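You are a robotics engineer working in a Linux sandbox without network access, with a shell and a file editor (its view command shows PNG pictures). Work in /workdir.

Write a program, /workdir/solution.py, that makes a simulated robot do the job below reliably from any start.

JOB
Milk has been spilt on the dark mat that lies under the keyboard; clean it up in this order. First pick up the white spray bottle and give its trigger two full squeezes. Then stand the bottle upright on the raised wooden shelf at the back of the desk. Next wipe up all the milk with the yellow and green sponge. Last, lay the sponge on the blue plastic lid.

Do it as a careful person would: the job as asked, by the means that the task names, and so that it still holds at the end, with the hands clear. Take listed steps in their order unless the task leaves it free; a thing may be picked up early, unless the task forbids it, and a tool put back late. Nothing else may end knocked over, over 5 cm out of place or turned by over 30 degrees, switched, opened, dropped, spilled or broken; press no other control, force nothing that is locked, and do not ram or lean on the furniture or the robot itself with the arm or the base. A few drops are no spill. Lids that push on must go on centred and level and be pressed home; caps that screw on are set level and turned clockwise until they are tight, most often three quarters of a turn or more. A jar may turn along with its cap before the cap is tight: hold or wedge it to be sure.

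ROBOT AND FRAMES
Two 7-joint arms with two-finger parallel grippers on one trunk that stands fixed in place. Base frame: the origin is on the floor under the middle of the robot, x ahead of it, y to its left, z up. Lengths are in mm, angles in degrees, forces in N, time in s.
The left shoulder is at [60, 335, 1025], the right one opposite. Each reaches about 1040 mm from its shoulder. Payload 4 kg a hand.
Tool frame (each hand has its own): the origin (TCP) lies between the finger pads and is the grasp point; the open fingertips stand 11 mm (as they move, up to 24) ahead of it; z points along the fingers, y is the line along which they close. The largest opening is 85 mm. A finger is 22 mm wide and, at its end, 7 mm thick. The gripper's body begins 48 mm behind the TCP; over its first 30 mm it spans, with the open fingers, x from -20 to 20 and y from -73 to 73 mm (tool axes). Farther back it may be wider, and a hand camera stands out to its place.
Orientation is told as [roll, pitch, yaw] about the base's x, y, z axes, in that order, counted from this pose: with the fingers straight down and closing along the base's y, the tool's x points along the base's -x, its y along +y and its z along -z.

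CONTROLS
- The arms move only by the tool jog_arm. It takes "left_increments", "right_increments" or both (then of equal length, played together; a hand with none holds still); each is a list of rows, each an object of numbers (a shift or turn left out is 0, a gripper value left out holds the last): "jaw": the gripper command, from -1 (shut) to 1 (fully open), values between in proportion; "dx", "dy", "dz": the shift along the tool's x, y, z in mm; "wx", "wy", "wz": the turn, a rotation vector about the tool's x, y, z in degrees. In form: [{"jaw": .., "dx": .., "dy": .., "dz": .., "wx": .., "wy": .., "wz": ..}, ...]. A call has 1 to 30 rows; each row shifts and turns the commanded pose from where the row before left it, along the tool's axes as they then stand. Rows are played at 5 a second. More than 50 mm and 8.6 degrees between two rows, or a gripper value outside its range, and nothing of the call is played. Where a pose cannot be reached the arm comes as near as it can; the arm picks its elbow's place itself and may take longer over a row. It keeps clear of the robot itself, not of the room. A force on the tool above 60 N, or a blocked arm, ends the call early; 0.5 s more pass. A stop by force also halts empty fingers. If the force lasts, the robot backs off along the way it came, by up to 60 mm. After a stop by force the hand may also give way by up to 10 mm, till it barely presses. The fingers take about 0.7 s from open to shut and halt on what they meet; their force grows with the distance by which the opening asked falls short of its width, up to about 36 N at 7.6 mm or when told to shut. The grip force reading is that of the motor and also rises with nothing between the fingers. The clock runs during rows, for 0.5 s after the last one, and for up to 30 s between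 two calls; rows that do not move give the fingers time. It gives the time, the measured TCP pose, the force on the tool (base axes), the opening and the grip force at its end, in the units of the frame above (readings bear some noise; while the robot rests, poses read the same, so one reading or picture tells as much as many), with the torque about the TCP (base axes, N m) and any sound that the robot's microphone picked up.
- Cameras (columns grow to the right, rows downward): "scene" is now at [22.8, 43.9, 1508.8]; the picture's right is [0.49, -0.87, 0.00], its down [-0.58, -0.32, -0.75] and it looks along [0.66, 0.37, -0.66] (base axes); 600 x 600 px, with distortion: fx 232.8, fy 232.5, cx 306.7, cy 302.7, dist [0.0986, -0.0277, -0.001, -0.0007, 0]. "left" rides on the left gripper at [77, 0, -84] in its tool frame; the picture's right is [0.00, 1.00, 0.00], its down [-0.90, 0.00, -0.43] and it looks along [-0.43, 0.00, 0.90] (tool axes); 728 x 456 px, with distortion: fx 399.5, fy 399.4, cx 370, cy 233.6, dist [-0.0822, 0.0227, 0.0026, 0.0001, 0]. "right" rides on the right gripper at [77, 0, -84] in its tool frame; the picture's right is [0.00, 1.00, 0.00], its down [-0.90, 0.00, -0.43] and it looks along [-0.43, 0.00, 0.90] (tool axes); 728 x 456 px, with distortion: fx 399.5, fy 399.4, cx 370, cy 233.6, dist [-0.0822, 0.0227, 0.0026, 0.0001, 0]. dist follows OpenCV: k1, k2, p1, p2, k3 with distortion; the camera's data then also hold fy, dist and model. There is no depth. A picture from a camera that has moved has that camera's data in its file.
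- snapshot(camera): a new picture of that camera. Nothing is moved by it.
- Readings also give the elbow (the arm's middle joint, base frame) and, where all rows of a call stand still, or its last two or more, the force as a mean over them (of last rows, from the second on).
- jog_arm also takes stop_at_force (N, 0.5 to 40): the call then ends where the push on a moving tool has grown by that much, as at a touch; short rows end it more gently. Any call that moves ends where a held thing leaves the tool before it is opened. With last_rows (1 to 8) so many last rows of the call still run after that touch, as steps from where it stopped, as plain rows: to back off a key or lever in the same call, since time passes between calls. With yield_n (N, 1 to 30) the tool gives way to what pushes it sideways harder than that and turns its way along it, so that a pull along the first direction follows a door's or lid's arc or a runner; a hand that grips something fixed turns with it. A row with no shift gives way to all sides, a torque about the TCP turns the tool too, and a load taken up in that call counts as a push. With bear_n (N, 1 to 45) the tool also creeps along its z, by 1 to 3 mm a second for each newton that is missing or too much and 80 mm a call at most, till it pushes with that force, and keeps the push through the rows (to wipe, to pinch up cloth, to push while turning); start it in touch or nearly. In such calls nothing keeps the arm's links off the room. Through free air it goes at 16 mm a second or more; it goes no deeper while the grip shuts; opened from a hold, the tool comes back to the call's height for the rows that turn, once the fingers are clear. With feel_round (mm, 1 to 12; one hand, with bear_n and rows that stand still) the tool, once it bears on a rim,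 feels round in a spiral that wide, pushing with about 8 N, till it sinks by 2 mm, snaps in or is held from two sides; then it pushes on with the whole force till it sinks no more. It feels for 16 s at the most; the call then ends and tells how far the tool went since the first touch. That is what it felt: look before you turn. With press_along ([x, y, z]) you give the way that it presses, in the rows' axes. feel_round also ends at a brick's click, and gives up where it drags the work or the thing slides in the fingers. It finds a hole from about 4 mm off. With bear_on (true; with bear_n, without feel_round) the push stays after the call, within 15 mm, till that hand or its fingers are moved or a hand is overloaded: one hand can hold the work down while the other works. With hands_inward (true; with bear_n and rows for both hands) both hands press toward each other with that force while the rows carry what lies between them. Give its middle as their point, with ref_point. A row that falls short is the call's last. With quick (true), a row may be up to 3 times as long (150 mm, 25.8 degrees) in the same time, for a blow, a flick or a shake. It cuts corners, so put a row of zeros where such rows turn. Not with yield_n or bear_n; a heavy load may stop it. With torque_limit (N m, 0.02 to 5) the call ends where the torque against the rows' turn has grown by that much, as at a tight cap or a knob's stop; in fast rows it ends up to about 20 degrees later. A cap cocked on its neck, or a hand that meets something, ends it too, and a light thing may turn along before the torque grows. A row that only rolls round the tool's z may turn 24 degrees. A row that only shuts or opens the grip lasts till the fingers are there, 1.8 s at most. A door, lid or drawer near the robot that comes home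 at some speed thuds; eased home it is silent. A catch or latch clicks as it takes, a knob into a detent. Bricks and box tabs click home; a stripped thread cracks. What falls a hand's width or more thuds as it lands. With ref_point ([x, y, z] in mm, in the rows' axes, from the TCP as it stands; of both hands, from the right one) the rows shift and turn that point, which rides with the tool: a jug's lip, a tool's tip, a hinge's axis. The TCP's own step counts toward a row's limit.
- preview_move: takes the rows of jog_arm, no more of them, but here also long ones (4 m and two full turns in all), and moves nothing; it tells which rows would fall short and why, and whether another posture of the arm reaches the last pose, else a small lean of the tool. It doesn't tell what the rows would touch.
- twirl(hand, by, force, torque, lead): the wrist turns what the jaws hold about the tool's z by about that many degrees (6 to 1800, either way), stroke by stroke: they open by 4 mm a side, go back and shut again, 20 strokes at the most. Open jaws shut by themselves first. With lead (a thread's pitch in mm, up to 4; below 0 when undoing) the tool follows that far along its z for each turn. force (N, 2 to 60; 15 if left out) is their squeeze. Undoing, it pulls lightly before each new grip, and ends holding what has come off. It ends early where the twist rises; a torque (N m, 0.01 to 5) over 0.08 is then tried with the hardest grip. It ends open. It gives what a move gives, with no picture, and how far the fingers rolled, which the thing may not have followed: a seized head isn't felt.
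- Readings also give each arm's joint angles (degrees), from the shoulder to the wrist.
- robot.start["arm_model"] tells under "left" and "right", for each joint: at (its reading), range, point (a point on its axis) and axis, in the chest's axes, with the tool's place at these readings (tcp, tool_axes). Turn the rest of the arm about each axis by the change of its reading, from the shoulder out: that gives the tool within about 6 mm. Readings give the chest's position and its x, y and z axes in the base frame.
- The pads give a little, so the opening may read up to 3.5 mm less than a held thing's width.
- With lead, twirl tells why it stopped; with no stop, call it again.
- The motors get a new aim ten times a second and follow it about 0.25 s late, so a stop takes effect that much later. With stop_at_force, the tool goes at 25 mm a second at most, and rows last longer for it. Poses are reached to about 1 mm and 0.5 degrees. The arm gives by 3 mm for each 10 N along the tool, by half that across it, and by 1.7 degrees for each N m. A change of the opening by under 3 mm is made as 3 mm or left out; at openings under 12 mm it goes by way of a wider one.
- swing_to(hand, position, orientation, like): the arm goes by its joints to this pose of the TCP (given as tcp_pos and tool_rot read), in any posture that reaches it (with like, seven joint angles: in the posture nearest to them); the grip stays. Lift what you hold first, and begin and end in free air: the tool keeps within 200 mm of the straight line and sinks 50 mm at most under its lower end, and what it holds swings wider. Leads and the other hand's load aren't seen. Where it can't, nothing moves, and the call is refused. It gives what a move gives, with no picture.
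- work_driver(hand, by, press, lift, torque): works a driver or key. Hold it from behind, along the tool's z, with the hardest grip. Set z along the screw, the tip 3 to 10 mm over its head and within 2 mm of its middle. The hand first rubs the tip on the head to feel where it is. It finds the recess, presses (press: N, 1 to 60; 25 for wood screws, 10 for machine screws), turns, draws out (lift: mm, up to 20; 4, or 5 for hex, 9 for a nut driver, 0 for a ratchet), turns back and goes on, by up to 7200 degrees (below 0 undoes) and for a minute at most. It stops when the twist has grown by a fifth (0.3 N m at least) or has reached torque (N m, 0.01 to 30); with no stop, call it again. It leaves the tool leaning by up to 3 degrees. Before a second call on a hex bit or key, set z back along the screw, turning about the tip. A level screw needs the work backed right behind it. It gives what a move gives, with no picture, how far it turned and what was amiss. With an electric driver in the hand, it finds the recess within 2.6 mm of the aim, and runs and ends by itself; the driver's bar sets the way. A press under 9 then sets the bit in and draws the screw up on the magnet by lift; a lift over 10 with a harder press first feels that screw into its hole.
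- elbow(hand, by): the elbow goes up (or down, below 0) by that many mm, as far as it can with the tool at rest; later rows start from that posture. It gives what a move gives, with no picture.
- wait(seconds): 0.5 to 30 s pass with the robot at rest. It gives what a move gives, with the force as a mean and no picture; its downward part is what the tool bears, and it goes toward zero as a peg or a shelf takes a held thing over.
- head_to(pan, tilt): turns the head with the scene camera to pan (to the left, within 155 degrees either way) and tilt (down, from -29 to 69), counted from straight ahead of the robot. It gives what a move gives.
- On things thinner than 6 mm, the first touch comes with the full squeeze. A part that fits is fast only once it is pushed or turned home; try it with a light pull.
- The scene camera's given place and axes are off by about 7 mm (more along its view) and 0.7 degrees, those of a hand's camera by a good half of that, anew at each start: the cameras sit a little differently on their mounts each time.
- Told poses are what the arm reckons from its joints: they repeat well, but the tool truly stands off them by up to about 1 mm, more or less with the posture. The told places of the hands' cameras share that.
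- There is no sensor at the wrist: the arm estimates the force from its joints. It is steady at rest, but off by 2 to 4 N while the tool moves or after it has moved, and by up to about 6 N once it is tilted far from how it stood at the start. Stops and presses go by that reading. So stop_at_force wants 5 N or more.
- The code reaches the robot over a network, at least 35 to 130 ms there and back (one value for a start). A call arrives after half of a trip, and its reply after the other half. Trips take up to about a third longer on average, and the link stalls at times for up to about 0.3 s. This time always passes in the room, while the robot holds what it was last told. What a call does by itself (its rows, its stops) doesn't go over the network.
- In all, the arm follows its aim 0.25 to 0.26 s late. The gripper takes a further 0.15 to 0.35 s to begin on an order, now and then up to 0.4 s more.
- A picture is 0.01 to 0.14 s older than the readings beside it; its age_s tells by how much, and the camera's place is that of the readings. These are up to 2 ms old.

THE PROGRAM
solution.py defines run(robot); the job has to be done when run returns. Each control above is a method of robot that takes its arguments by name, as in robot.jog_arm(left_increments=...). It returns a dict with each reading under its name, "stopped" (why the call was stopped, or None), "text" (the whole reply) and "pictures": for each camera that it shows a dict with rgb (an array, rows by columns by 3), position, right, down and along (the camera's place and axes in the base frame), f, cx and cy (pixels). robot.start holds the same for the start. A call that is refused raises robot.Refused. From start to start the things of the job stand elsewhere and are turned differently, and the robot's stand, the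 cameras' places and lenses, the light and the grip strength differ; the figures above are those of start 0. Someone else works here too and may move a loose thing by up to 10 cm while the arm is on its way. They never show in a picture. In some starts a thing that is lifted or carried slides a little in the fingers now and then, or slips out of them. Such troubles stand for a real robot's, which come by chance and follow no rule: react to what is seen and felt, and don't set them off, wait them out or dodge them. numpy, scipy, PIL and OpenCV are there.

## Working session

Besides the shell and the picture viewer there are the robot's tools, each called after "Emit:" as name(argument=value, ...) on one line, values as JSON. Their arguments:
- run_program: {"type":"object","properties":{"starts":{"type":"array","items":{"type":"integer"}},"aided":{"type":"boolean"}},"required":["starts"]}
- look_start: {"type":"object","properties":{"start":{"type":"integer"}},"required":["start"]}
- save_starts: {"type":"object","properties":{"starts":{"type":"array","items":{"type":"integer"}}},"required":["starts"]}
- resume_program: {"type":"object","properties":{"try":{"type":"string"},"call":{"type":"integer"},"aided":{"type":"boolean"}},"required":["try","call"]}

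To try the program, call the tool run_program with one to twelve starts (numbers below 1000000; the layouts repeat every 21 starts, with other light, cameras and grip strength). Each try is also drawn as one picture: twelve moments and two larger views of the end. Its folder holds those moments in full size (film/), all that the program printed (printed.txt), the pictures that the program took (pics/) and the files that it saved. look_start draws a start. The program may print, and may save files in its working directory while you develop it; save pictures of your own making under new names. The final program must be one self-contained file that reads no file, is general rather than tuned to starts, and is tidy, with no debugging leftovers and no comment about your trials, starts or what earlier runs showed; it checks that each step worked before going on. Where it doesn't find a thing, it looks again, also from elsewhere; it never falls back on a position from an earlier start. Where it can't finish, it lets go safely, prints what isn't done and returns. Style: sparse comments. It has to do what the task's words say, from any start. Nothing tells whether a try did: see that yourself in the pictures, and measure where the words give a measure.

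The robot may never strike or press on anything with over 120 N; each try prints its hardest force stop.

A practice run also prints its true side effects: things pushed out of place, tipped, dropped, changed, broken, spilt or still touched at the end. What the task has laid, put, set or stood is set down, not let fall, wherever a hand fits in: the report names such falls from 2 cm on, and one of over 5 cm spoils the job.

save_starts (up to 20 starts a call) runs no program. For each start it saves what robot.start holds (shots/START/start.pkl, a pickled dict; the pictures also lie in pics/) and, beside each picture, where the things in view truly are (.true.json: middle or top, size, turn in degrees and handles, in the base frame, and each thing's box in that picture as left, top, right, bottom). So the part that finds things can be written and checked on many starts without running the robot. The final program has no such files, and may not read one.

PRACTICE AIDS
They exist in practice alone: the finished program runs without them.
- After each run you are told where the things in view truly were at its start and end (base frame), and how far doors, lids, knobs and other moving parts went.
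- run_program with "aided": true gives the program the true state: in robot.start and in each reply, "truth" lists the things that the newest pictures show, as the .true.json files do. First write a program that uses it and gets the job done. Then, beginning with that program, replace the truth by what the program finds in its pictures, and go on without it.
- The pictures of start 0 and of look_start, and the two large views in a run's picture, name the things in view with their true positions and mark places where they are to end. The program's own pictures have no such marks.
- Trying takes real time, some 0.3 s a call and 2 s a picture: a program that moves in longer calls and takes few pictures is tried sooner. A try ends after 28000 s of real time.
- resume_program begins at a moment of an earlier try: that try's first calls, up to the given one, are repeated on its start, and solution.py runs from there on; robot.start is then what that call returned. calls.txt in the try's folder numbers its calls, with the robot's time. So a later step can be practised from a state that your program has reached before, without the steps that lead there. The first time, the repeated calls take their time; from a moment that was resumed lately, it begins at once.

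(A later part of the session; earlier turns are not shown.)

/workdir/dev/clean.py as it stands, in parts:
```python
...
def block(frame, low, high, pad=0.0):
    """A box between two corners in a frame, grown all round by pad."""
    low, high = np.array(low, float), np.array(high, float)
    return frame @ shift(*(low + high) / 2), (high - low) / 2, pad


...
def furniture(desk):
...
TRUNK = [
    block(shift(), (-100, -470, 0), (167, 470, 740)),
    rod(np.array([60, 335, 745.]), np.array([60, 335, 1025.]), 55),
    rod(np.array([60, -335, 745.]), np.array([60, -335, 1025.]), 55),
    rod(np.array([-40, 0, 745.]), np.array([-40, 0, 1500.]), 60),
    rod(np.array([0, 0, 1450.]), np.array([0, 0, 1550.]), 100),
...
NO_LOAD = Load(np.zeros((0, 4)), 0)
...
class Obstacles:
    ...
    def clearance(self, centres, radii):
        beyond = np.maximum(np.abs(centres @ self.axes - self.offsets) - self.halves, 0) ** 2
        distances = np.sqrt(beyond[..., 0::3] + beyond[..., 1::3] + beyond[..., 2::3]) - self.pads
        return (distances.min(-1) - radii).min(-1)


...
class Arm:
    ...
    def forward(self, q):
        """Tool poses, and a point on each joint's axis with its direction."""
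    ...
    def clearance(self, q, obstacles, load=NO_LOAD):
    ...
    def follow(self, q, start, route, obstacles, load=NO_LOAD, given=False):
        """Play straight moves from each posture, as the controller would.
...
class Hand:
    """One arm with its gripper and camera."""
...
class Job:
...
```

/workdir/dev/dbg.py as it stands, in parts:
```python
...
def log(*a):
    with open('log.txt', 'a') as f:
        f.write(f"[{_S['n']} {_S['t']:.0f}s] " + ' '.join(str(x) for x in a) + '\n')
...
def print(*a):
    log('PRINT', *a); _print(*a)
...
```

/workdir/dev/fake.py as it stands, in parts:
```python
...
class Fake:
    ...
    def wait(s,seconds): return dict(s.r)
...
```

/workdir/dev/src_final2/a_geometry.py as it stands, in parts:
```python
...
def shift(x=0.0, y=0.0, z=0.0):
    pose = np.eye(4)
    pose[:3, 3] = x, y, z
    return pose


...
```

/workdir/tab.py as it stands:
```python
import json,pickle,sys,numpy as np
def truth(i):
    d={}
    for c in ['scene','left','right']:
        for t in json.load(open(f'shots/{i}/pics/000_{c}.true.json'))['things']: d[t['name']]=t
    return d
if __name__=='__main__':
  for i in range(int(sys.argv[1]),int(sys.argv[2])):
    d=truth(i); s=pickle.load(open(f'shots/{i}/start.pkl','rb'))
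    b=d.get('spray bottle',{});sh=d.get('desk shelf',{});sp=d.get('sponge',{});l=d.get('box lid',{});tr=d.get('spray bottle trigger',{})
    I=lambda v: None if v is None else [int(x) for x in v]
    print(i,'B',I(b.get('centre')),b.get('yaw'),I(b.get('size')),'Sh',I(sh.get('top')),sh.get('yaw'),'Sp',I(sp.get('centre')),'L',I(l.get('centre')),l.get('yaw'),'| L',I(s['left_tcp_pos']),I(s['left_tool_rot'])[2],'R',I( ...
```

```bash
cd /workdir; cat dev/diffall.py; cat dev/verify.py; ls -la pics; cat dev/fake.py | head -80
```

```text
import glob, json, sys, numpy as np, cv2
from PIL import Image, ImageDraw
import importlib.util
spec=importlib.util.spec_from_file_location('s','/workdir/dev/final2.py'); S=importlib.util.module_from_spec(spec); spec.loader.exec_module(S)
def load(p):
    d=json.load(open(p[:-4]+'.json')); d['rgb']=np.array(Image.open(p).convert('RGB')); return d
tiles=[]
for r in sorted(sum([glob.glob(f'/workdir/runs/{t}*') for t in sys.argv[1:]],[])):
    ps=sorted(glob.glob(f'{r}/pics/*.png'))
    pos=[np.array(json.load(open(p[:-4]+'.json'))['position']) for p in ps]
    first=next(k for k in range(len(ps)-7) if np.linalg.norm(pos[k]-pos[-8])<6 and np.linalg.norm(pos[k+2]-pos[-6])<6)
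    A=[S.View(load(p)) for p in ps[-8:-5]]; B=[S.View(load(p)) for p in ps[first:first+3]]
    v=A[-1]; c=v.at_height((366,125),706)
    f=v.axes[:,2].copy(); f[2]=0; f/=np.linalg.norm(f); l=np.array([-f[1],f[0],0])
    a,b=np.meshgrid(np.arange(110,-130,-1.),np.arange(130,-130,-1.),indexing='ij')
    pts=c+a[...,None]*f+b[...,None]*l
    tot=np.zeros(a.shape); n=np.zeros(a.shape); wet=np.zeros(a.shape,bool)
    for x,y in zip(A,B):
        def ok(w):
            sp=(w.paint['green']|w.paint['yellow']); sp[:120]=0
            sp=cv2.morphologyEx(sp.astype(np.uint8),cv2.MORPH_OPEN,np.ones((7,7),np.uint8))
            cut=np.argmax(sp[:,250:480].any(1)) if sp[:,250:480].any() else 200
            px,_=w.project(pts); return (px[...,1]<cut-6)&(px[...,1]>6)&(px[...,0]>6)&(px[...,0]<720)
        m=ok(x)&ok(y)
        ia,ib=x.sample(x.rgb[...,0],pts),y.sample(y.rgb[...,0],pts)
        dark=m&(ib<70)
        if dark.sum()<200: continue
        g=np.median(cv2.blur(ib,(9,9))[dark]/np.maximum(cv2.blur(ia,(9,9))[dark],1))
        tot+=np.where(m,ia*g-ib,0); n+=m
    d=cv2.blur(np.clip(tot/np.maximum(n,1),-15,15),(5,5))
    im=Image.fromarray(np.where(n>0,np.clip(110+d*16,0,255),0).astype(np.uint8)).convert('RGB')
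    ImageDraw.Draw(im).text((4,4),r.split('/')[-1],fill=(255,255,0)); tiles.append(im)
W=Image.new('RGB',(260*6,240*((len(tiles)+5)//6)))
for k,t in enumerate(tiles): W.paste(t,((k%6)*260,(k//6)*240))
W.save('/workdir/pics/m.png'); print(len(tiles))
import glob, json, sys, numpy as np
from PIL import Image, ImageDraw
import importlib.util
spec=importlib.util.spec_from_file_location('s','/workdir/dev/final2.py'); S=importlib.util.module_from_spec(spec); spec.loader.exec_module(S)
def load(p):
    d=json.load(open(p[:-4]+'.json')); d['rgb']=np.array(Image.open(p).convert('RGB')); return d
tiles=[]
for r in sorted(sum([glob.glob(f'/workdir/runs/{t}_*') for t in sys.argv[1:]],[])):
    ps=sorted(glob.glob(f'{r}/pics/*.png'))
    vs=[S.View(load(p)) for p in ps[-8:-5]]
    v=vs[-1]; c=v.at_height((366,125),706)
    f=v.axes[:,2].copy(); f[2]=0; f/=np.linalg.norm(f); l=np.array([-f[1],f[0],0])
    a,b=np.meshgrid(np.arange(110,-150,-1.),np.arange(130,-130,-1.),indexing='ij')
    pts=c+a[...,None]*f+b[...,None]*l
    out=np.zeros(a.shape+(3,))
    for w in vs:
        px,_=w.project(pts); ok=(px[...,1]<175)&(px[...,1]>3)&(px[...,0]>3)&(px[...,0]<724)
        ok|=(out.sum(-1)==0)&(w is vs[0])
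        im=np.stack([w.sample(w.rgb[...,k],pts) for k in range(3)],-1)
        out[ok]=im[ok]
    im=Image.fromarray(np.clip(out*1.7,0,255).astype(np.uint8))
    ImageDraw.Draw(im).text((4,4),r.split('/')[-1]+f' {len(ps)}',fill=(255,255,0)); tiles.append(im)
W=Image.new('RGB',(260*6,260*((len(tiles)+5)//6)))
for k,t in enumerate(tiles): W.paste(t,((k%6)*260,(k//6)*260))
W.save('/workdir/pics/m.png'); print(len(tiles))
total 13184
drwxr-xr-x 2 agent agent    4096 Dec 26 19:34 .
drwxr-xr-x 8 agent agent    4096 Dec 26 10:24 ..
-rw-r--r-- 1 agent agent  451570 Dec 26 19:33 d.png
-rw-r--r-- 1 agent agent 3377482 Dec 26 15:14 final_022.png
-rw-r--r-- 1 agent agent 3366101 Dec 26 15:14 final_023.png
-rw-r--r-- 1 agent agent  474921 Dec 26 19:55 m.png
-rw-r--r-- 1 agent agent 1746918 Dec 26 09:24 m0.png
-rw-r--r-- 1 agent agent 3201603 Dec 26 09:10 m1.png
-rw-r--r-- 1 agent agent  861796 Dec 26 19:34 v.png
# kinematic stand-in for the robot: checks planning only
import sys,pickle,time,os,traceback
os.environ['OMP_NUM_THREADS']='1'; os.chdir('/workdir'); sys.path.insert(0,'/workdir')
exec(open('dev/clean.py').read())
from tab import truth
cv2.setNumThreads(1)
def tbottle(t): return shift(t['centre'][0],t['centre'][1],t['centre'][2]-135)@turn('z',t['yaw'])@shift(3)
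def tsponge(t):
    k=np.array(t['corners']); e1,e2=k[1]-k[0],k[2]-k[1]; e=e1 if np.linalg.norm(e1)>np.linalg.norm(e2) else e2
    return shift(t['centre'][0],t['centre'][1],705)@turn('z',bearing((0,0),e))
class Fake:
    class Refused(Exception): pass
    def __init__(s,i,seed):
        s.start=pickle.load(open(f'shots/{i}/start.pkl','rb')); s.r=dict(s.start); s.A={h:Arm(s.start['arm_model'][h],shift(*s.start['chest position'])) for h in('left','right')}
        T=truth(i); s.D=shift(*T['box lid']['centre'][:2])@turn('z',T['box lid']['yaw']); s.w={'bottle':tbottle(T['spray bottle']),'sponge':tsponge(T['sponge']),'lid':raised(s.D,705)}
        if seed:
            g=np.random.default_rng(seed*100+i); base=dict(s.w)
            while 1:
                for k in('bottle','sponge'): s.w[k]=shift(*g.uniform(-70,70,2))@base[k]@turn('z',g.uniform(0,360))
                b,p=[apply(np.linalg.inv(s.D),s.w[k][:3,3]) for k in('bottle','sponge')]
                if -200<b[0]<215 and b[1]<-205 and p[0]>-215 and p[1]<-200 and p[1]>-400 and np.linalg.norm(b-p)>130: break
        s.n=0; s.log=[]
        if seed: s.log.append('B%s S%s'%(np.round(b[:2]),np.round(p[:2])))
    def set(s,h,q,T=None):
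        T=s.A[h].forward(q[None])[0][0] if T is None else T; s.r[h+'_joint angles']=q; s.r[h+'_tcp_pos']=T[:3,3]; s.r[h+'_tool_rot']=Rotation.from_matrix((T@FINGERS_DOWN)[:3,:3]).as_euler('xyz',degrees=True)
    def jog_arm(s,stop_at_force=None,**k):
        s.n+=1; (key,rows),=k.items(); h=key.split('_')[0]; T0=T=shift(*s.r[h+'_tcp_pos'])@turn('xyz',s.r[h+'_tool_rot'])@FINGERS_DOWN; P=[]
        for r in rows:
            assert np.linalg.norm([r['dx'],r['dy'],r['dz']])<=50 and np.linalg.norm([r['wx'],r['wy'],r['wz']])<=8.6
            M=shift(r['dx'],r['dy'],r['dz']); M[:3,:3]=Rotation.from_rotvec([r['wx'],r['wy'],r['wz']],degrees=True).as_matrix(); T=T@M; P.append(T)
            if 'jaw' in r:
                w=(r['jaw']+1)*42.5; s.r[h+'_grip_width'],s.r[h+'_grip_force']=(28,30) if w<1 else (38,7) if abs(w-36)<.1 else (49,30) if abs(w-38)<.1 else (w,0)
        stop=None
        if stop_at_force==5: P[-1]=raised(P[-1],12); stop='touch'
        q,m=s.A[h].follow(s.r[h+'_joint angles'],T0,P,Obstacles([block(shift(z=-5000),(0,0,0),(1,1,1))]),NO_LOAD,True)
        if not np.isfinite(m[0]): s.log.append('JOGFAIL')
        s.set(h,q[0],P[-1]); return dict(s.r,stopped=stop,text='click')
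    def wait(s,seconds): return dict(s.r)
    def swing_to(s,hand,position,orientation,like): s.n+=1; s.set(hand,np.array(like)); return dict(s.r,stopped=None)
class J(Job):
    def find_desk(s): s.desk=s.robot.D; s.where['lid']=s.robot.w['lid']; return []
    def spot(s,views,thing):
        if thing.name not in s.where: s.where[thing.name]=s.robot.w[thing.name]
        return True
    def find_lid(s): pass
    def scene_view(s,*a): return None
    def masked(s,v): return v
    def pick(s,thing,grasps,onward):
        t=time.time(); r=Job.pick(s,thing,grasps,onward)
        if r:
            g=s.holding[1].tool; s.robot.log.append(f"{thing.name[0]}{'N' if g[2,3]>150 and g[2,3]<220 else ''}({bearing((0,0),g[:2,2]+1e-3*g[:2,0]):.0f},{np.degrees(np.arcsin(min(1,-g[2,2]))):.0f})")
        else: s.robot.log.append('nopick')
        return r
    def d(s,T): p=np.linalg.inv(s.desk)@T; return f'{p[0,3]:.0f},{p[1,3]:.0f},{heading_of(p):.0f}'
    def place(s,sp): n=s.holding[0].name; Job.place(s,sp); s.robot.log.append('>'+s.d(s.where[n]))
    def squeeze(s,p,side):
        if not s.squeezes: B=s.where['bottle']; s.robot.log.append('ST['+s.d(B)+f' miss {wrap(heading_of(B)-bearing(s.puddles[0].mean(0),B[:3,3])):.0f}]')
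        Job.squeeze(s,p,side)
    def rub(s,p):
        rub=s.best_carry(*s.wipings(p)(s.holding[1],s.holder.pose))[1]; P=[t@np.linalg.inv(s.holding[1].held) for t in rub]
        F=np.linalg.inv(shift(*p.mean(0))@turn('z',heading_of(P[0]))); L=apply(F,[t[:3,3] for t in P])
        Job.rub(s,p); s.robot.log.append(f'rub h{wrap(heading_of(P[0])-heading_of(s.desk)):.0f} n{len(P)//3} x{L[:,0].min():.0f}..{L[:,0].max():.0f} y{L[:,1].min():.0f}..{L[:,1].max():.0f}')
    def rise(s,h): s.robot.log.append('RISE'); Job.rise(s,h)
class MatMap:
    def __init__(m,views,desk):
        xs,ys=np.meshgrid(np.arange(-104,-41,4),np.arange(-544,-472,4)); m.points=apply(desk,np.stack([xs,ys,xs*0+706],-1))
    def puddles(m): return [m.points.reshape(-1,3)]
    def leftovers(m,a,b): return []
Hand.view=lambda s,p=None:None
hanging_pose=lambda v,e:e
mounting_error=lambda v,t:np.zeros(3)
class View:
    def __init__(s,*a): pass
def one(a):
    r=Fake(*a); t=time.time(); job=J(r)
    try:
        for st in(job.survey,job.spray,job.shelve,job.wipe,job.lay_sponge,job.finish):
            for k in range(6):
                try: st(); break
                except Trouble as e:
```

View /workdir/pics/m.png

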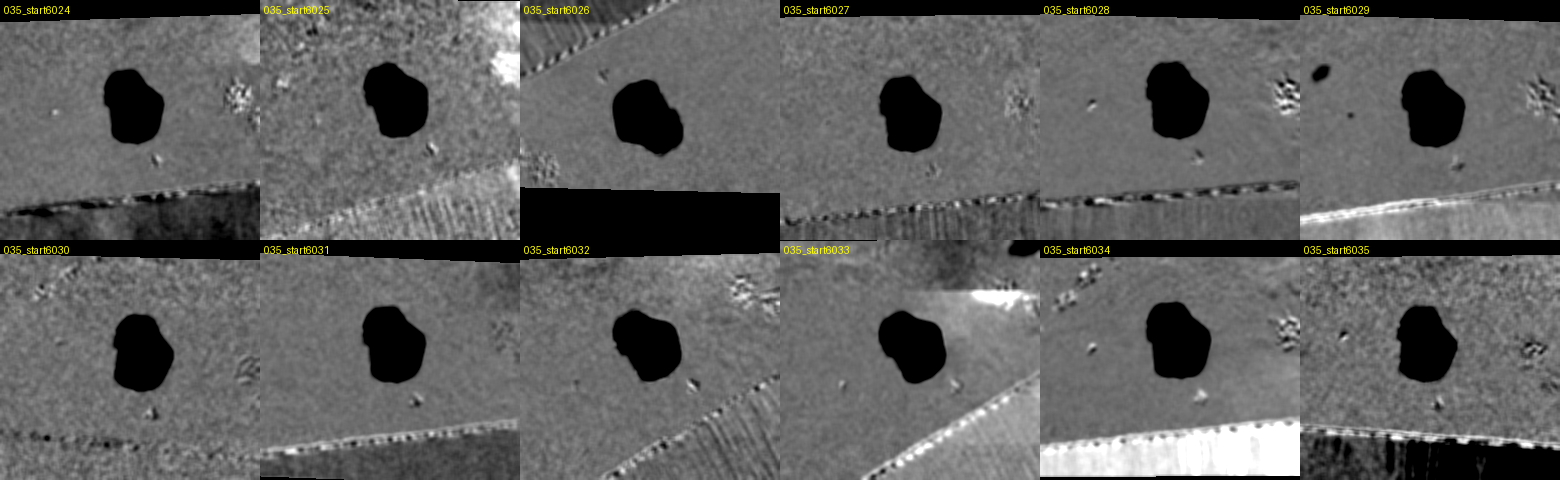

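```bash
cd /workdir; sed -n 80,120p dev/fake.py; cat build.sh; ls dev; ls runs/035_start6035/pics; ls runs/035_start6035/film
```

```text
                except Trouble as e:
                    if k==5: raise
                    r.log.append(f'RETRY({e})'); job.let_go()
    except Trouble as e: r.log.append(f'TROUBLE {st.__name__} {e}')
    except Exception: r.log.append(traceback.format_exc())
    return f'{a} {time.time()-t:.0f}s n{r.n} '+' '.join(r.log)
if __name__=='__main__':
    import multiprocessing as mp
    L=eval(sys.argv[1])
    with mp.Pool(2) as p:
        for x in p.imap(one,L): print(x,flush=True)
#!/bin/bash
cd /workdir
cat src/a_geometry.py src/b_vision.py src/c_arm.py src/d_job.py > dev/clean.py
if [ "$1" = dbg ]; then cat dev/clean.py dev/dbg.py > solution.py; else cp dev/clean.py solution.py; fi
base.py
cachemaps.py
clean.py
d_before_neck.py
dbg.py
diffall.py
e1.py
e2.py
e3.py
e4.py
e5.py
e6.py
e7.py
ed.py
f1.py
f2.py
f3.py
f4.py
fake.py
fault.py
final2.py
final3.py
final4.py
final_clean.py
kin.py
lefttest.py
lg.sh
maps.pkl
mkfault.py
mont.py
neckexp.py
o.txt
src_before_scan
src_ctx3
src_final2
sum.sh
t1.py
t2.py
t20.py
t21.py
t22.py
t3.py
t30.py
t31.py
t32.py
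t33.py
t4.py
t5.py
t6.py
t7.py
t8.py
t9.py
topall.py
topdown.py
util.py
verify.py
verify2.py
vt.py
000_left.json
000_left.png
000_right.json
000_right.png
000_scene.json
000_scene.png
008_left.json
008_left.png
017_left.json
017_left.png
021_left.json
021_left.png
034_right.json
034_right.png
037_right.json
037_right.png
056_right.json
056_right.png
066_left.json
066_left.png
073_left.json
073_left.png
077_left.json
077_left.png
082_left.json
082_left.png
086_left.json
086_left.png
098_left.json
098_left.png
103_left.json
103_left.png
112_left.json
112_left.png
116_left.json
116_left.png
131_left.json
131_left.png
135_left.json
135_left.png
139_left.json
139_left.png
142_left.json
142_left.png
150_left.json
150_left.png
154_left.json
154_left.png
157_left.json
157_left.png
180_left.json
180_left.png
184_left.json
184_left.png
187_left.json
187_left.png
189_left.json
189_left.png
192_scene.json
192_scene.png
200_left.json
200_left.png
202_left.json
202_left.png
205_scene.json
205_scene.png
00_0s.png
01_17s.png
02_41s.png
03_61s.png
04_89s.png
05_106s.png
06_134s.png
07_164s.png
08_209s.png
09_252s.png
10_304s.png
11_328s.png
```

```bash
cd /workdir; python3 dev/verify.py 035; cat > solution.py <<'EOF'
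import pickle
def run(robot):
    s = robot.start
    print(s['text'])
    print(s.get('stopped'))
    import numpy as np
    r = robot.head_to(pan=60, tilt=55)
    robot.wait(seconds=0.5)
    robot.snapshot(camera='scene')
    r = robot.head_to(pan=100, tilt=60)
    robot.wait(seconds=0.5)
    robot.snapshot(camera='scene')
    robot.snapshot(camera='right')
EOF
```

```text
12
```

View /workdir/pics/m.png

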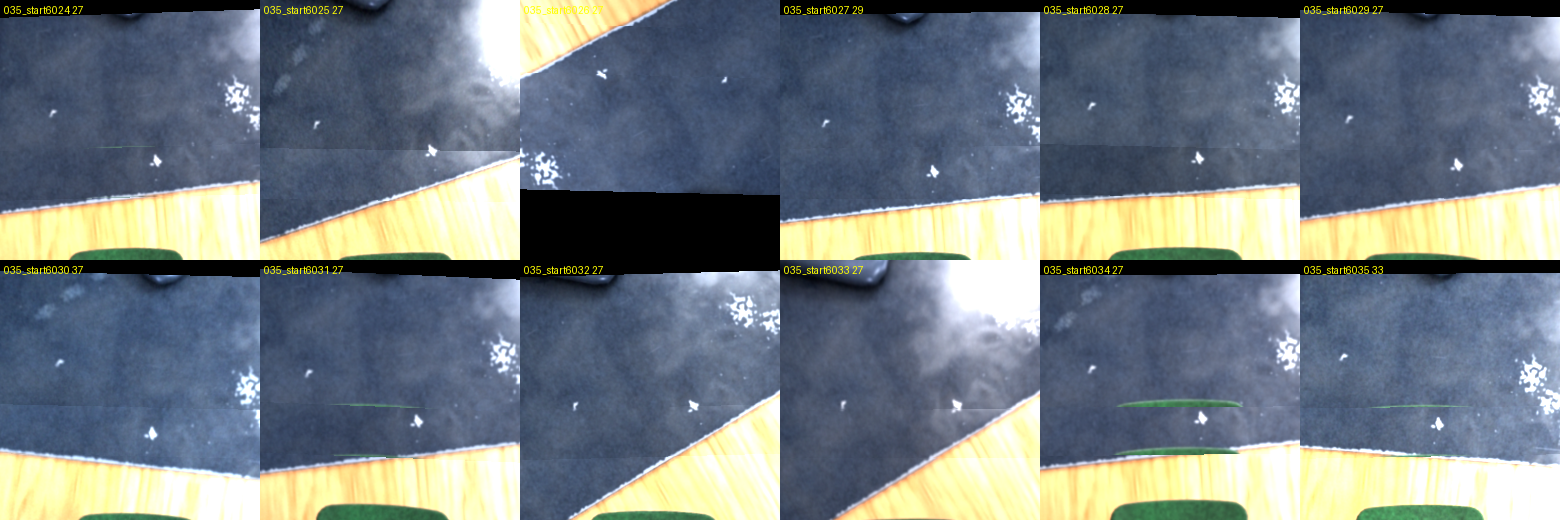

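Emit:
resume_program(try="035_start6035", call=82)

```text
start 6035: the program ran to its end; ended at 155 s after 7 calls; force stops 0; side effects: sponge was laid on the spill, not wiped over it; picture: runs/036_start6035/film.png
truly, at the start (base frame, mm): spray bottle middle [694.0, 268.0, 840.0], turned -48.0 degrees; spray bottle trigger middle [669.0, 295.0, 930.0], turned to -0.0 degrees (shut 0.0, open 20.0); desk shelf top [884.0, 615.0, 915.0], turned -45.0 degrees; sponge middle [627.0, 80.0, 721.0]; box lid middle [509.0, 410.0, 717.0], turned 45.0 degrees
truly, at the end (base frame, mm): spray bottle middle [605.0, 200.0, 840.0], turned 66.0 degrees; spray bottle trigger middle [590.0, 167.0, 930.0], turned to -0.0 degrees (shut 0.0, open 20.0); sponge middle [627.0, 80.0, 721.0]; box lid middle [509.0, 410.0, 717.0], turned 45.0 degrees
truly, parts that move: spray bottle trigger turns from 0 (shut) to 20 (open) degrees: -0 at the start, -0 to 20 on the way, -0 at the end
time: 149.5
left_tcp_pos: [581.2, 297.9, 905.5]
left_tool_rot: [-12.1, 87.5, 96.0]
left_ft_force: [-0.6, -1.4, 1.4]
left_ft_torque: [0.1, -0.03, -0.01]
left_grip_width: 80.4
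left_grip_force: 0.0
left_joint angles: [-68.9, 108.6, -92.4, 91.9, 24.2, 50.0, 84.7]
left_elbow: [194.0, 707.9, 896.1]
right_tcp_pos: [380.7, -420.0, 1168.7]
right_tool_rot: [0.2, 0.1, -90.0]
right_ft_force: [-1.9, -1.8, 0.1]
right_ft_torque: [0.35, -0.41, 0.0]
right_grip_width: 76.4
right_grip_force: 0.1
right_joint angles: [11.3, 2.1, 29.0, 82.1, -1.2, 95.9, 107.6]
right_elbow: [79.0, -332.0, 1445.1]
left joints allow a turn about the tool's z of: [110.0, -330.0]
the left upper arm leant on something, up to 62 N
chest position: [0.1, 0.1, 1024.7]
chest axes: [[1.0, -0.0002, 0.0], [0.0002, 1.0, 0.0], [0.0, 0.0, 1.0]]
head pan, tilt: [21.4, 38.4]
hardest press of base, trunk or arm so far: 60 N
stops so far: 1
stopped in row 4 (left hand): the arm was blocked (upper arm on something outside); the commanded pose is now the measured one
stopped in row 4 (left hand): the arm was blocked (upper arm on something outside); the commanded pose is now the measured one
```

```bash
cd /workdir; cp dev/final4.py solution.py; ls runs/036_start6035/pics; cat dev/mont.py; cat dev/dbg.py
```

```text
108_scene.json
108_scene.png
111_scene.json
111_scene.png
112_right.json
112_right.png
import sys,glob
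from PIL import Image
def mont(files,out,cols=2,scale=1):
    ims=[Image.open(f).convert('RGB') for f in files]
    w=int(max(i.width for i in ims)*scale);h=int(max(i.height for i in ims)*scale)
    W=Image.new('RGB',(w*cols,h*((len(ims)+cols-1)//cols)))
    for k,i in enumerate(ims): W.paste(i.resize((int(i.width*scale),int(i.height*scale)),Image.LANCZOS),((k%cols)*w,(k//cols)*h))
    W.save(out)
if __name__=='__main__': mont(sys.argv[3:],'/workdir/pics/m.png',int(sys.argv[1]),float(sys.argv[2]))


# ======================================================== dev logging
import time as _time, traceback as _tb
np.set_printoptions(precision=1, suppress=True, linewidth=200)
_L = []
_T = {}
_S = {'t': 0, 'n': 0}
def log(*a):
    with open('log.txt', 'a') as f:
        f.write(f"[{_S['n']} {_S['t']:.0f}s] " + ' '.join(str(x) for x in a) + '\n')
def _truth(r):
    for t in r.get('truth') or []:
        o = _T.get(t['name'])
        if o and t['name'] in ('spray bottle', 'sponge', 'box lid') and np.linalg.norm(np.subtract(o['centre'], t['centre'])) > 8 and t['name'].split()[-1] not in _S.setdefault('touched', set()):
            log('MOVED', t['name'], o['centre'], t['centre'])
        _T[t['name']] = t
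def _tpose(name):
    t = _T.get({'bottle': 'spray bottle', 'sponge': 'sponge', 'lid': 'box lid'}[name])
    if t is None: return None
    if name == 'bottle': return shift(t['centre'][0], t['centre'][1], t['centre'][2] - 135) @ turn('z', t.get('yaw', 0)) @ shift(3)
    if name == 'sponge':
        if 'corners' not in t: return shift(*t['centre'])
        k = np.array(t['corners']); e1, e2 = k[1] - k[0], k[2] - k[1]; e = e1 if np.linalg.norm(e1) > np.linalg.norm(e2) else e2
        return shift(t['centre'][0], t['centre'][1], t['centre'][2] - 16) @ turn('z', bearing((0, 0), e))
    return shift(*t['centre'][:2], 705) @ turn('z', t['yaw'])
def _fmt(p): return f"{p[:3, 3]} h{heading_of(p):.0f} up{np.degrees(np.arccos(np.clip(p[2, 2], -1, 1))):.0f}"
class _Proxy:
    def __init__(s, robot):
        s._r = robot; s.start = robot.start; s.Refused = robot.Refused; _truth(robot.start); s.pics = 0
    def __getattr__(s, name):
        f = getattr(s._r, name)
        def call(**k):
            _S['n'] += 1
            try: r = f(**k)
            except s._r.Refused as e:
                log('  REFUSED', name, str(e)[:300]); raise
            _S['t'] = r.get('time', _S['t']); _truth(r)
            h = k.get('hand') or next((x.split('_')[0] for x in k if x.endswith('_increments')), None)
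            if h:
                rows = k.get(h + '_increments') or []
                snd = [l for l in r['text'].split('\n') if 'sound' in l.lower() or 'heard' in l.lower()]
                log('  ', name[:5], h[0], len(rows) or '', {a: b for a, b in k.items() if a in ('stop_at_force', 'bear_n')} or '', rows and 'jaw' in rows[-1] and f"jaw{(rows[-1]['jaw'] + 1) * 42.5:.0f}" or '',
                    np.array(r[h + '_tcp_pos']), 'F', np.array(r[h + '_ft_force']), 'w', r[h + '_grip_width'], 'g', r[h + '_grip_force'], ('STOP ' + r['stopped']) if r['stopped'] else '', snd or '', '|q', np.round(r[h + '_joint angles']).astype(int))
                if 'short' in r['text'] or 'near as' in r['text']: log('TEXT', r['text'][:400].replace(chr(10), ' / '))
                if rows and abs(rows[-1].get('jaw', 9) - (38 / 42.5 - 1)) < 1e-6 and 'truth' in s.start: call2 = s.snapshot(camera=h)
            elif name == 'wait' and k['seconds'] > 0.6: log('PRINT recheck', [(r[h + '_grip_width'], r[h + '_grip_force']) for h in ('left', 'right')])
            elif name == 'snapshot': log('   snap', k['camera'], 'trigger', _T.get('spray bottle trigger', {}).get('now'))
            return r
        return call
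def _wrapm(cls, name, after=None):
    f = getattr(cls, name)
    def g(s, *a, **k):
        if not after: log(name, *[x.name for x in a if isinstance(x, (Thing, Hand))])
        t = _time.process_time()
        r = f(s, *a, **k)
        if after: after(s, r, *a)
        return r
    setattr(cls, name, g)
for _n in 'survey spray shelve wipe lay_sponge finish pick place release rise park let_go squeeze rub find_milk touch_down'.split():
    if hasattr(Job, _n): _wrapm(Job, _n)
_wrapm(Job, 'approach', lambda s, r, thing, g: (r and _S.setdefault('touched', set()).add(thing.name), r or log('approach FAILED')))
_wrapm(Job, 'find_lid', lambda s, r: log('lid', _fmt(s.where['lid'])))
def _spot(s, r, views, thing):
    t = _tpose(thing.name); p = s.where.get(thing.name)
    e = ''
    if r and t is not None:
        sym = 360 if thing is BOTTLE else 180
        e = f"err {(p - t)[:3, 3]} {(heading_of(p) - heading_of(t) + sym / 2) % sym - sym / 2:.1f}"
    log('spot', thing.name, _fmt(p) if r else 'NONE', e)
_wrapm(Job, 'spot', _spot)
_wrapm(Job, 'find_desk', lambda s, r: log('desk', _fmt(s.desk), 'lid', _fmt(s.where['lid']), 'cam', [h.camera_error for h in s.hands]))
_wrapm(MatMap, 'puddles', lambda s, r: log('puddles', [(len(p), p.mean(0)) for p in r]))
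_wrapm(MatMap, 'leftovers', lambda s, r, *a: log('leftovers', [(len(p), p.mean(0)) for p in r]))
def _savemap(s, r, *a):
    _S['m'] = _S.get('m', 0) + 1
    cv2.imwrite(f"map{_S['m']}.png", np.where(r.seen, np.clip(r.shade * 1.5, 0, 255), 0).astype(np.uint8))
_wrapm(Job, 'scan', _savemap)
_hp = hanging_pose
def hanging_pose(view, expected):
    r = _hp(view, expected)
    log('hanging', None if r is None else (_fmt(r), 'vs expected', (r - expected)[:3, 3], round(gap(r, expected)[1], 1)), 'true', _T.get('spray bottle', {}).get('centre'))
    return r
_print = print
def print(*a):
    log('PRINT', *a); _print(*a)
_run = run
def run(robot):
    t = _time.process_time()
    try: _run(_Proxy(robot))
    except Exception:
        log(_tb.format_exc()); _print(_tb.format_exc()[-600:])
    try: robot.head_to(pan=100, tilt=0)
    except Exception: pass
    log('END cpu', round(_time.process_time() - t))
```

View /workdir/runs/036_start6035/film.png

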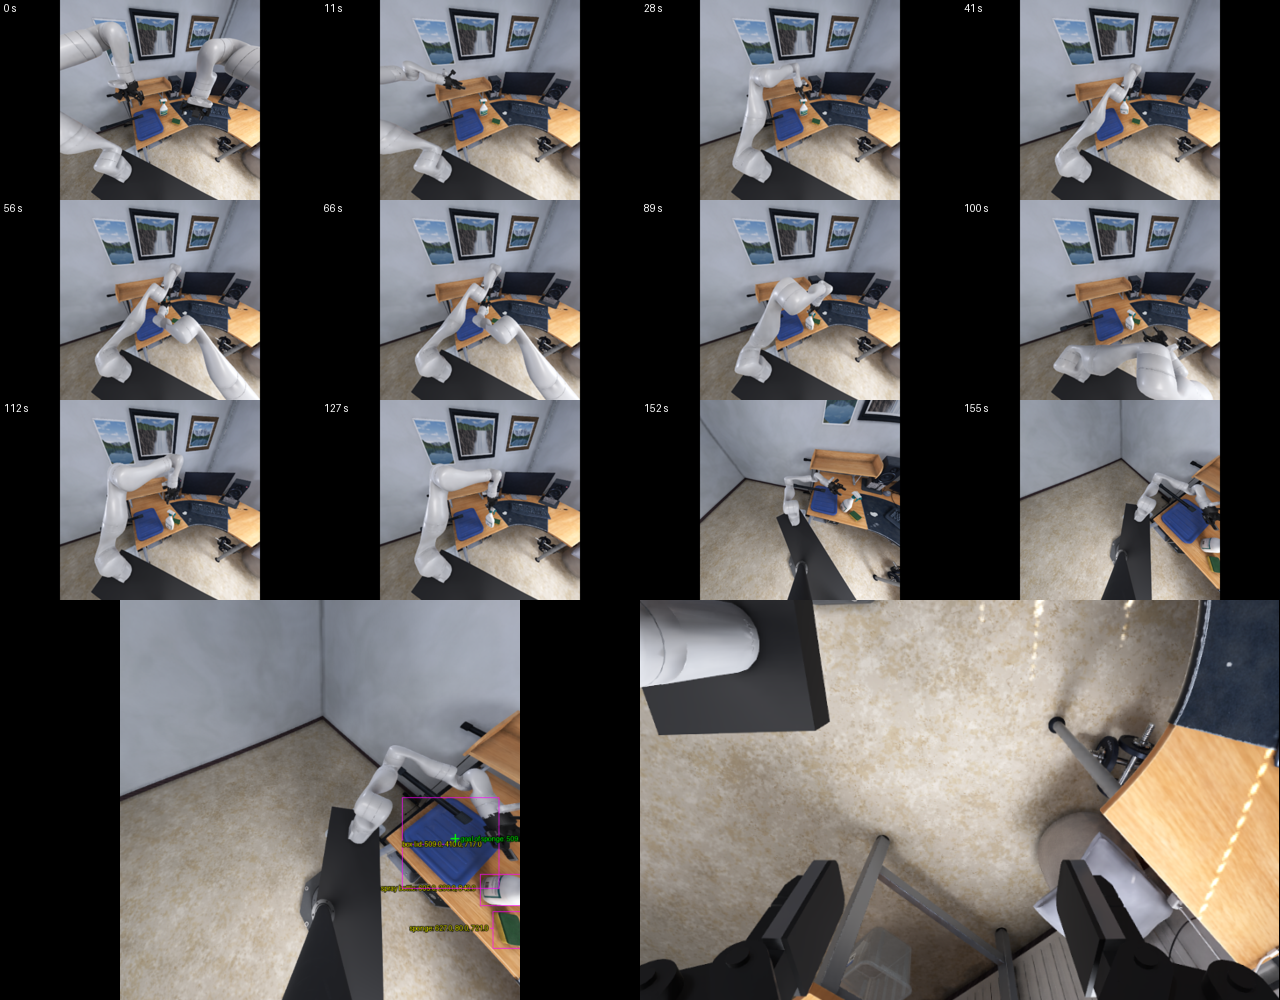

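```bash
cd /workdir; python3 - <<'EOF'
s=open('dev/dbg.py').read()
if '_glide' not in s:
    s=s.replace("_print = print", '''_glide = Hand.glide
_JOB = []
_ji = Job.__init__
def _jinit(s, r): _ji(s, r); _JOB.append(s)
Job.__init__ = _jinit
def _gl(s, route, *a, **k):
    job = _JOB[-1]
    free = Obstacles([block(shift(z=-5000), (0, 0, 0), (1, 1, 1))])
    q0 = s.joints
    pq = s.arm.follow(q0, s.pose, route, free, NO_LOAD, True)[0]
    try: return _glide(s, route, *a, **k)
    finally:
        if job.desk is not None:
            ob = Obstacles(furniture(job.desk) + TRUNK)
            el = lambda q: s.arm.forward(np.array(q).reshape(1, 7))[1][0, 3]
            def cl(q):
                j = s.arm.forward(np.array(q).reshape(1, 7))[1]
                sh, e, w = j[:, 1:2], j[:, 3:4], j[:, 5:6]
                c = np.hstack([sh + np.array([.45, .65, .85, 1])[:, None] * (e - sh), e + np.array([.25, .5, .75, 1])[:, None] * (w - e)])
                return ob.clearance(c, np.r_[np.full(4, 70), np.full(4, 62)])[0]
            log('GLIDE', s.name, 'from', el(q0), 'pred', el(pq), 'real', el(s.joints), 'err %.0f' % np.linalg.norm(el(pq) - el(s.joints)), 'clear pred %.0f real %.0f' % (cl(pq), cl(s.joints)))
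Hand.glide = _gl
_print = print''',1)
    open('dev/dbg.py','w').write(s)
EOF
./build.sh dbg; python3 -c "import ast;ast.parse(open('solution.py').read())"; cat src/a_geometry.py
```

```text
"""Squeeze the spray bottle twice, shelve it, wipe up the milk and lay the sponge on the lid.

Poses are 4 x 4 matrices in the base frame, in mm. The desk's frame has x toward the
desk's back and y to its left; the bottle's frame has x from its nozzle to its tail.
"""
import contextlib
import itertools
from collections import namedtuple

import cv2
import numpy as np
from scipy.ndimage import map_coordinates
from scipy.spatial.transform import Rotation

DESK_Z, LID_Z, SHELF_Z = 705, 725, 915


class Trouble(Exception):
    """A step cannot go on as it was planned."""


class NoRoute(Trouble):
    """The arm cannot take its load there from the posture that it has."""


# ---------------------------------------------------------------- poses

def shift(x=0.0, y=0.0, z=0.0):
    pose = np.eye(4)
    pose[:3, 3] = x, y, z
    return pose


def turn(axes, angles):
    pose = np.eye(4)
    pose[:3, :3] = Rotation.from_euler(axes, angles, degrees=True).as_matrix()
    return pose


FINGERS_DOWN = turn('y', 180)


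def aim(heading, pitch):
    """Tool orientation with the fingers pitched below the heading and the camera on top."""
    return turn('z', heading) @ turn('y', pitch + 90) @ turn('z', 180)


def apply(pose, points):
    return np.asarray(points, float) @ pose[:3, :3].T + pose[:3, 3]


def bearing(start, end):
    return np.degrees(np.arctan2(end[1] - start[1], end[0] - start[0]))


def heading_of(pose):
    return bearing((0, 0), pose[:2, 0])


def wrap(angle):
    return (angle + 180) % 360 - 180


def rotation_vector(a, b):
    return Rotation.from_matrix(a[:3, :3].T @ b[:3, :3]).as_rotvec(degrees=True)


def gap(a, b):
    """Distance and angle between two poses."""
    return np.linalg.norm(a[:3, 3] - b[:3, 3]), np.linalg.norm(rotation_vector(a, b))


def raised(pose, height):
    return shift(z=height) @ pose


def backed(pose, distance):
    return pose @ shift(z=-distance)


def over(start, end):
    """A route that does its level part at the height of its higher end."""
    rise = end[2, 3] - start[2, 3]
    return [end] if abs(rise) < 5 else [raised(start, rise) if rise > 0 else raised(end, -rise), end]


def subdivide(start, route, step, angle):
    poses = []
    for end in route:
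        distance, swing = gap(start, end)
        count = max(1, int(np.ceil(max(distance / step, swing / angle))))
        parts = np.arange(1, count + 1)[:, None] / count
        leg = np.tile(np.eye(4), (count, 1, 1))
        leg[:, :3, :3] = start[:3, :3] @ Rotation.from_rotvec(
            parts * rotation_vector(start, end), degrees=True).as_matrix()
        leg[:, :3, 3] = start[:3, 3] + parts * (end[:3, 3] - start[:3, 3])
        poses.extend(leg)
        start = end
    return poses
```

Emit:
run_program(starts=[6035])

```text
start 6035: the program ran to its end; ended at 284 s after 146 calls; force stops 0; side effects: none; picture: runs/037_start6035/film.png
truly, at the start (base frame, mm): spray bottle middle [694.0, 268.0, 840.0], turned -48.0 degrees; spray bottle trigger middle [669.0, 295.0, 930.0], turned to -0.0 degrees (shut 0.0, open 20.0); desk shelf top [884.0, 615.0, 915.0], turned -45.0 degrees; sponge middle [627.0, 80.0, 721.0]; box lid middle [509.0, 410.0, 717.0], turned 45.0 degrees
truly, at the end (base frame, mm): sponge middle [534.0, 390.0, 741.0]; box lid middle [509.0, 410.0, 717.0], turned 45.0 degrees
truly, parts that move: spray bottle trigger turns from 0 (shut) to 20 (open) degrees: -0 at the start, -0 to 20 on the way, -0 at the end; control key slides from 0 (shut) to 4 (open) mm: -0 at the start, -0 to -0 on the way, -0 at the end; shift key slides from 0 (shut) to 4 (open) mm: -0 at the start, -0 to -0 on the way, -0 at the end; function key slides from 0 (shut) to 4 (open) mm: -0 at the start, -0 to -0 on the way, -0 at the end; caps lock key slides from 0 (shut) to 4 (open) mm: -0 at the start, -0 to -0 on the way, -0 at the end; alt key slides from 0 (shut) to 4 (open) mm: -0 at the start, -0 to -0 on the way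, -0 at the end; letter z key slides from 0 (shut) to 4 (open) mm: -0 at the start, -0 to -0 on the way, -0 at the end; tab key slides from 0 (shut) to 4 (open) mm: -0 at the start, -0 to -0 on the way, -0 at the end
```

```bash
cd /workdir; cp dev/final4.py solution.py; grep -E "GLIDE|PRINT|FAILED|^\[[0-9]+ [0-9]+s\] (spray|shelve|wipe|lay|finish)" runs/037_start6035/log.txt | cut -c1-200 | head -70; grep -n -i "elbow\|swivel" dev/kin.py | head
```

```text
[1 5s] GLIDE right from [ 155.4 -243.2 1425.3] pred [  80.2 -331.5 1445. ] real [  80.1 -332.5 1445. ] err 1 clear pred 64 real 64
[4 12s] GLIDE left from [  27.7  493.4 1411.3] pred [  21.8  549.5 1381.9] real [  21.3  552.2 1380.2] err 3 clear pred 62 real 62
[6 13s] spray
[10 22s] GLIDE left from [ 339.3  341.8 1339.3] pred [ 308.2  344.4 1364.3] real [ 308.8  344.6 1363.8] err 1 clear pred 64 real 64
[14 26s] GLIDE left from [ 308.8  344.6 1363.8] pred [ 317.4  339.2 1357.5] real [ 316.6  339.9 1358.1] err 1 clear pred 64 real 64
[17 29s] GLIDE left from [ 316.1  339.9 1358.5] pred [ 324.6  337.9 1351.9] real [ 325.9  337.3 1350.8] err 2 clear pred 64 real 64
[20 35s] GLIDE left from [ 337.1  336.9 1341.4] pred [ 328.1  335.  1349.1] real [ 327.1  334.5 1349.9] err 1 clear pred 64 real 64
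[21 42s] GLIDE left from [ 327.1  334.5 1349.9] pred [ 387.9  201.5 1255.2] real [ 387.5  204.4 1257.4] err 4 clear pred 66 real 66
[22 46s] GLIDE right from [  80.1 -332.5 1445. ] pred [ 192.4   -0.4 1250.5] real [ 183.9    3.3 1249.9] err 9 clear pred 68 real 68
[24 50s] GLIDE right from [ 183.5    4.3 1248.6] pred [ 182.5    3.4 1250.5] real [ 182.4    3.  1251.1] err 1 clear pred 68 real 68
[27 53s] GLIDE right from [ 182.4    3.  1251.1] pred [ 218.8    5.3 1223.4] real [ 218.     6.7 1221.8] err 2 clear pred 68 real 68
[30 56s] GLIDE right from [ 217.9    6.3 1222.4] pred [ 250.7    3.8 1196.2] real [ 250.2    4.5 1195.3] err 1 clear pred 68 real 68
[42 76s] GLIDE right from [ 248.9    4.9 1195.9] pred [ 178.4    6.3 1248.4] real [ 175.8    6.7 1249.1] err 3 clear pred 68 real 68
[45 82s] GLIDE right from [ 176.1    7.4 1247.9] pred [  80.1 -331.7 1445. ] real [  78.8 -332.5 1445.1] err 2 clear pred 64 real 64
[46 84s] GLIDE left from [ 387.2  203.9 1257.4] pred [ 208.2  148.4 1374.2] real [ 207.3  145.3 1373. ] err 3 clear pred 66 real 66
[49 94s] GLIDE left from [ 215.1  134.1 1363.3] pred [ 196.9  144.8 1376.9] real [ 196.8  146.6 1377.9] err 2 clear pred 66 real 66
[51 95s] shelve
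[57 110s] GLIDE left from [ 294.9  677.1 1065.4] pred [ 289.5  682.2 1000.2] real [289.9 681.9 999.2] err 1 clear pred 47 real 46
[61 114s] GLIDE left from [290.5 681.5 999.2] pred [301.4 673.8 994.7] real [301.3 673.8 994.8] err 0 clear pred 33 real 32
[64 116s] GLIDE left from [301.3 673.8 994.8] pred [316.  662.9 993.8] real [315.9 662.8 991.9] err 2 clear pred 28 real 28
[67 123s] GLIDE left from [330.5 650.7 989. ] pred [ 328.3  654.5 1019.7] real [ 327.8  654.9 1022.1] err 2 clear pred 61 real 61
[68 126s] GLIDE left from [ 327.8  654.9 1022.1] pred [ 307.8  640.5 1164.1] real [ 308.   640.6 1163.5] err 1 clear pred 61 real 61
[69 132s] GLIDE left from [ 308.   640.6 1163.5] pred [ 258.1  674.5 1163.8] real [ 257.6  675.  1163.4] err 1 clear pred 61 real 61
[74 145s] GLIDE left from [ 256.1  691.4 1115.4] pred [ 130.5  733.4 1122.4] real [ 129.9  734.1 1119.8] err 3 clear pred 60 real 60
[76 146s] wipe
[77 149s] GLIDE left from [ 129.9  734.1 1119.8] pred [ 170.5  595.8 1332. ] real [ 170.2  592.8 1334.6] err 4 clear pred 61 real 61
[83 159s] GLIDE left from [ 351.6  286.5 1325. ] pred [ 383.5  289.8 1290.9] real [ 383.9  290.3 1290.5] err 1 clear pred 65 real 65
[87 163s] GLIDE left from [ 383.4  289.8 1291.1] pred [ 402.1  270.1 1262.4] real [ 402.8  272.2 1261.9] err 2 clear pred 65 real 65
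[90 165s] GLIDE left from [ 402.4  272.3 1262.5] pred [ 409.5  265.2 1250. ] real [ 409.   263.5 1250.3] err 2 clear pred 65 real 65
[93 171s] GLIDE left from [ 417.5  252.6 1232.8] pred [ 399.9  251.6 1260.2] real [ 402.6  254.2 1257.1] err 5 clear pred 65 real 65
[94 174s] GLIDE left from [ 402.6  254.2 1257.1] pred [ 302.2  250.6 1359.5] real [ 301.6  247.3 1359.2] err 3 clear pred 65 real 65
[97 176s] GLIDE left from [ 302.   246.6 1358.8] pred [ 317.4  220.7 1339.2] real [ 317.7  220.6 1338.9] err 0 clear pred 66 real 66
[100 178s] GLIDE left from [ 317.9  221.1 1338.9] pred [ 333.   193.9 1314.6] real [ 333.7  194.3 1314.2] err 1 clear pred 66 real 66
[103 180s] GLIDE left from [ 333.9  194.8 1314.2] pred [ 332.   196.6 1316.8] real [ 331.6  197.1 1317.4] err 1 clear pred 66 real 66
[104 183s] GLIDE left from [ 331.6  197.1 1317.4] pred [ 373.9  103.6 1189.9] real [ 374.2  105.3 1191.8] err 3 clear pred 67 real 67
[108 201s] GLIDE left from [ 383.   103.1 1170.7] pred [ 389.1   95.6 1142.5] real [ 391.    99.1 1144. ] err 4 clear pred 67 real 67
[111 215s] GLIDE left from [ 391.    99.1 1144. ] pred [ 390.5   98.4 1144.1] real [ 389.    95.5 1142.5] err 4 clear pred 67 real 67
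[114 230s] GLIDE left from [ 389.    95.5 1142.5] pred [ 389.8   97.1 1143.4] real [ 389.7   95.8 1141.1] err 3 clear pred 67 real 67
[117 245s] GLIDE left from [ 389.7   95.8 1141.1] pred [ 389.2   95.9 1142.7] real [ 390.3   98.8 1145.4] err 4 clear pred 67 real 67
[118 247s] GLIDE left from [ 390.3   98.8 1145.4] pred [ 379.3   98.9 1172.2] real [ 379.5   96.6 1168.1] err 5 clear pred 67 real 67
[119 249s] GLIDE left from [ 379.5   96.6 1168.1] pred [ 302.8  254.9 1360.1] real [ 301.2  252.1 1360.6] err 3 clear pred 65 real 65
[122 252s] GLIDE left from [ 302.2  251.3 1359.7] pred [ 318.1  224.4 1339.9] real [ 318.4  224.  1339.5] err 1 clear pred 65 real 66
[125 254s] GLIDE left from [ 317.5  224.9 1340.5] pred [ 333.6  196.9 1315.4] real [ 333.2  193.4 1314.2] err 4 clear pred 66 real 66
[127 255s] lay_sponge
[133 264s] GLIDE left from [ 333.2  194.5 1314.7] pred [ 256.5   -0.5 1195.9] real [ 256.6    0.  1196.8] err 1 clear pred 68 real 68
[134 265s] GLIDE left from [ 256.6    0.  1196.8] pred [ 270.2   -1.7 1176.3] real [ 270.9   -0.4 1177.9] err 2 clear pred 68 real 68
[137 274s] GLIDE left from [ 286.7   -0.8 1152.5] pred [ 186.9  -35.7 1190. ] real [ 186.3  -35.9 1190. ] err 1 clear pred 69 real 69
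[144 279s] finish
[145 282s] GLIDE left from [ 187.   -35.9 1189.4] pred [  92.5  297.5 1443.1] real [ 105.8  276.8 1439.8] err 25 clear pred 65 real 65
```

```bash
cd /workdir; cat > solution.py <<'EOF'
def run(robot):
    print('\n'.join(l for l in robot.wait(seconds=0.5)['text'].split('\n') if 'left' in l or 'time' in l))
EOF
```

```text
(no output)
```

Emit:
resume_program(try="035_start6035", call=77)

```text
start 6035: the program ran to its end; ended at 140 s after 1 calls; force stops 0; side effects: sponge was laid on the spill, not wiped over it; picture: runs/038_start6035/film.png
truly, at the start (base frame, mm): spray bottle middle [694.0, 268.0, 840.0], turned -48.0 degrees; spray bottle trigger middle [669.0, 295.0, 930.0], turned to -0.0 degrees (shut 0.0, open 20.0); desk shelf top [884.0, 615.0, 915.0], turned -45.0 degrees; sponge middle [627.0, 80.0, 721.0]; box lid middle [509.0, 410.0, 717.0], turned 45.0 degrees
truly, at the end (base frame, mm): spray bottle middle [605.0, 200.0, 840.0], turned 66.0 degrees; spray bottle trigger middle [590.0, 167.0, 930.0], turned to -0.0 degrees (shut 0.0, open 20.0); desk shelf top [884.0, 615.0, 915.0], turned -45.0 degrees; sponge middle [627.0, 80.0, 721.0]; box lid middle [509.0, 410.0, 717.0], turned 45.0 degrees
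truly, parts that move: spray bottle trigger turns from 0 (shut) to 20 (open) degrees: -0 at the start, -0 to 20 on the way, -0 at the end
time: 140.2
left_tcp_pos: [603.6, 206.1, 1092.1]
left_tool_rot: [-0.1, -0.2, -115.0]
left_ft_force: [-0.5, 1.4, -0.5]
left_mean force: [-0.52, 1.44, -0.48]
left_ft_torque: [-0.24, -0.01, -0.16]
left_grip_width: 85.2
left_grip_force: 0.0
left_joint angles: [11.8, 35.8, -2.0, 47.8, 1.0, 96.5, -78.3]
left_elbow: [302.1, 285.0, 1365.8]
```

Emit:
resume_program(try="035_start6035", call=79)

```text
start 6035: the program ran to its end; ended at 148 s after 1 calls; force stops 0; side effects: sponge was laid on the spill, not wiped over it; picture: runs/039_start6035/film.png
truly, at the start (base frame, mm): spray bottle middle [694.0, 268.0, 840.0], turned -48.0 degrees; spray bottle trigger middle [669.0, 295.0, 930.0], turned to -0.0 degrees (shut 0.0, open 20.0); desk shelf top [884.0, 615.0, 915.0], turned -45.0 degrees; sponge middle [627.0, 80.0, 721.0]; box lid middle [509.0, 410.0, 717.0], turned 45.0 degrees
truly, at the end (base frame, mm): spray bottle middle [605.0, 200.0, 840.0], turned 66.0 degrees; spray bottle trigger middle [590.0, 167.0, 930.0], turned to -0.0 degrees (shut 0.0, open 20.0); desk shelf top [884.0, 615.0, 915.0], turned -45.0 degrees; sponge middle [627.0, 80.0, 721.0]; box lid middle [509.0, 410.0, 717.0], turned 45.0 degrees
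truly, parts that move: spray bottle trigger turns from 0 (shut) to 20 (open) degrees: -0 at the start, -0 to -0 on the way, -0 at the end
time: 147.8
left_tcp_pos: [569.9, 335.0, 904.3]
left_tool_rot: [-8.8, 87.9, 96.6]
left_ft_force: [0.5, 0.0, 1.8]
left_mean force: [0.48, -0.13, 1.67]
left_ft_torque: [0.13, 0.06, -0.27]
left_grip_width: 80.4
left_grip_force: 0.0
left_joint angles: [-70.3, 108.8, -94.1, 86.2, 23.0, 60.0, 86.1]
left_elbow: [183.1, 711.1, 895.0]
```

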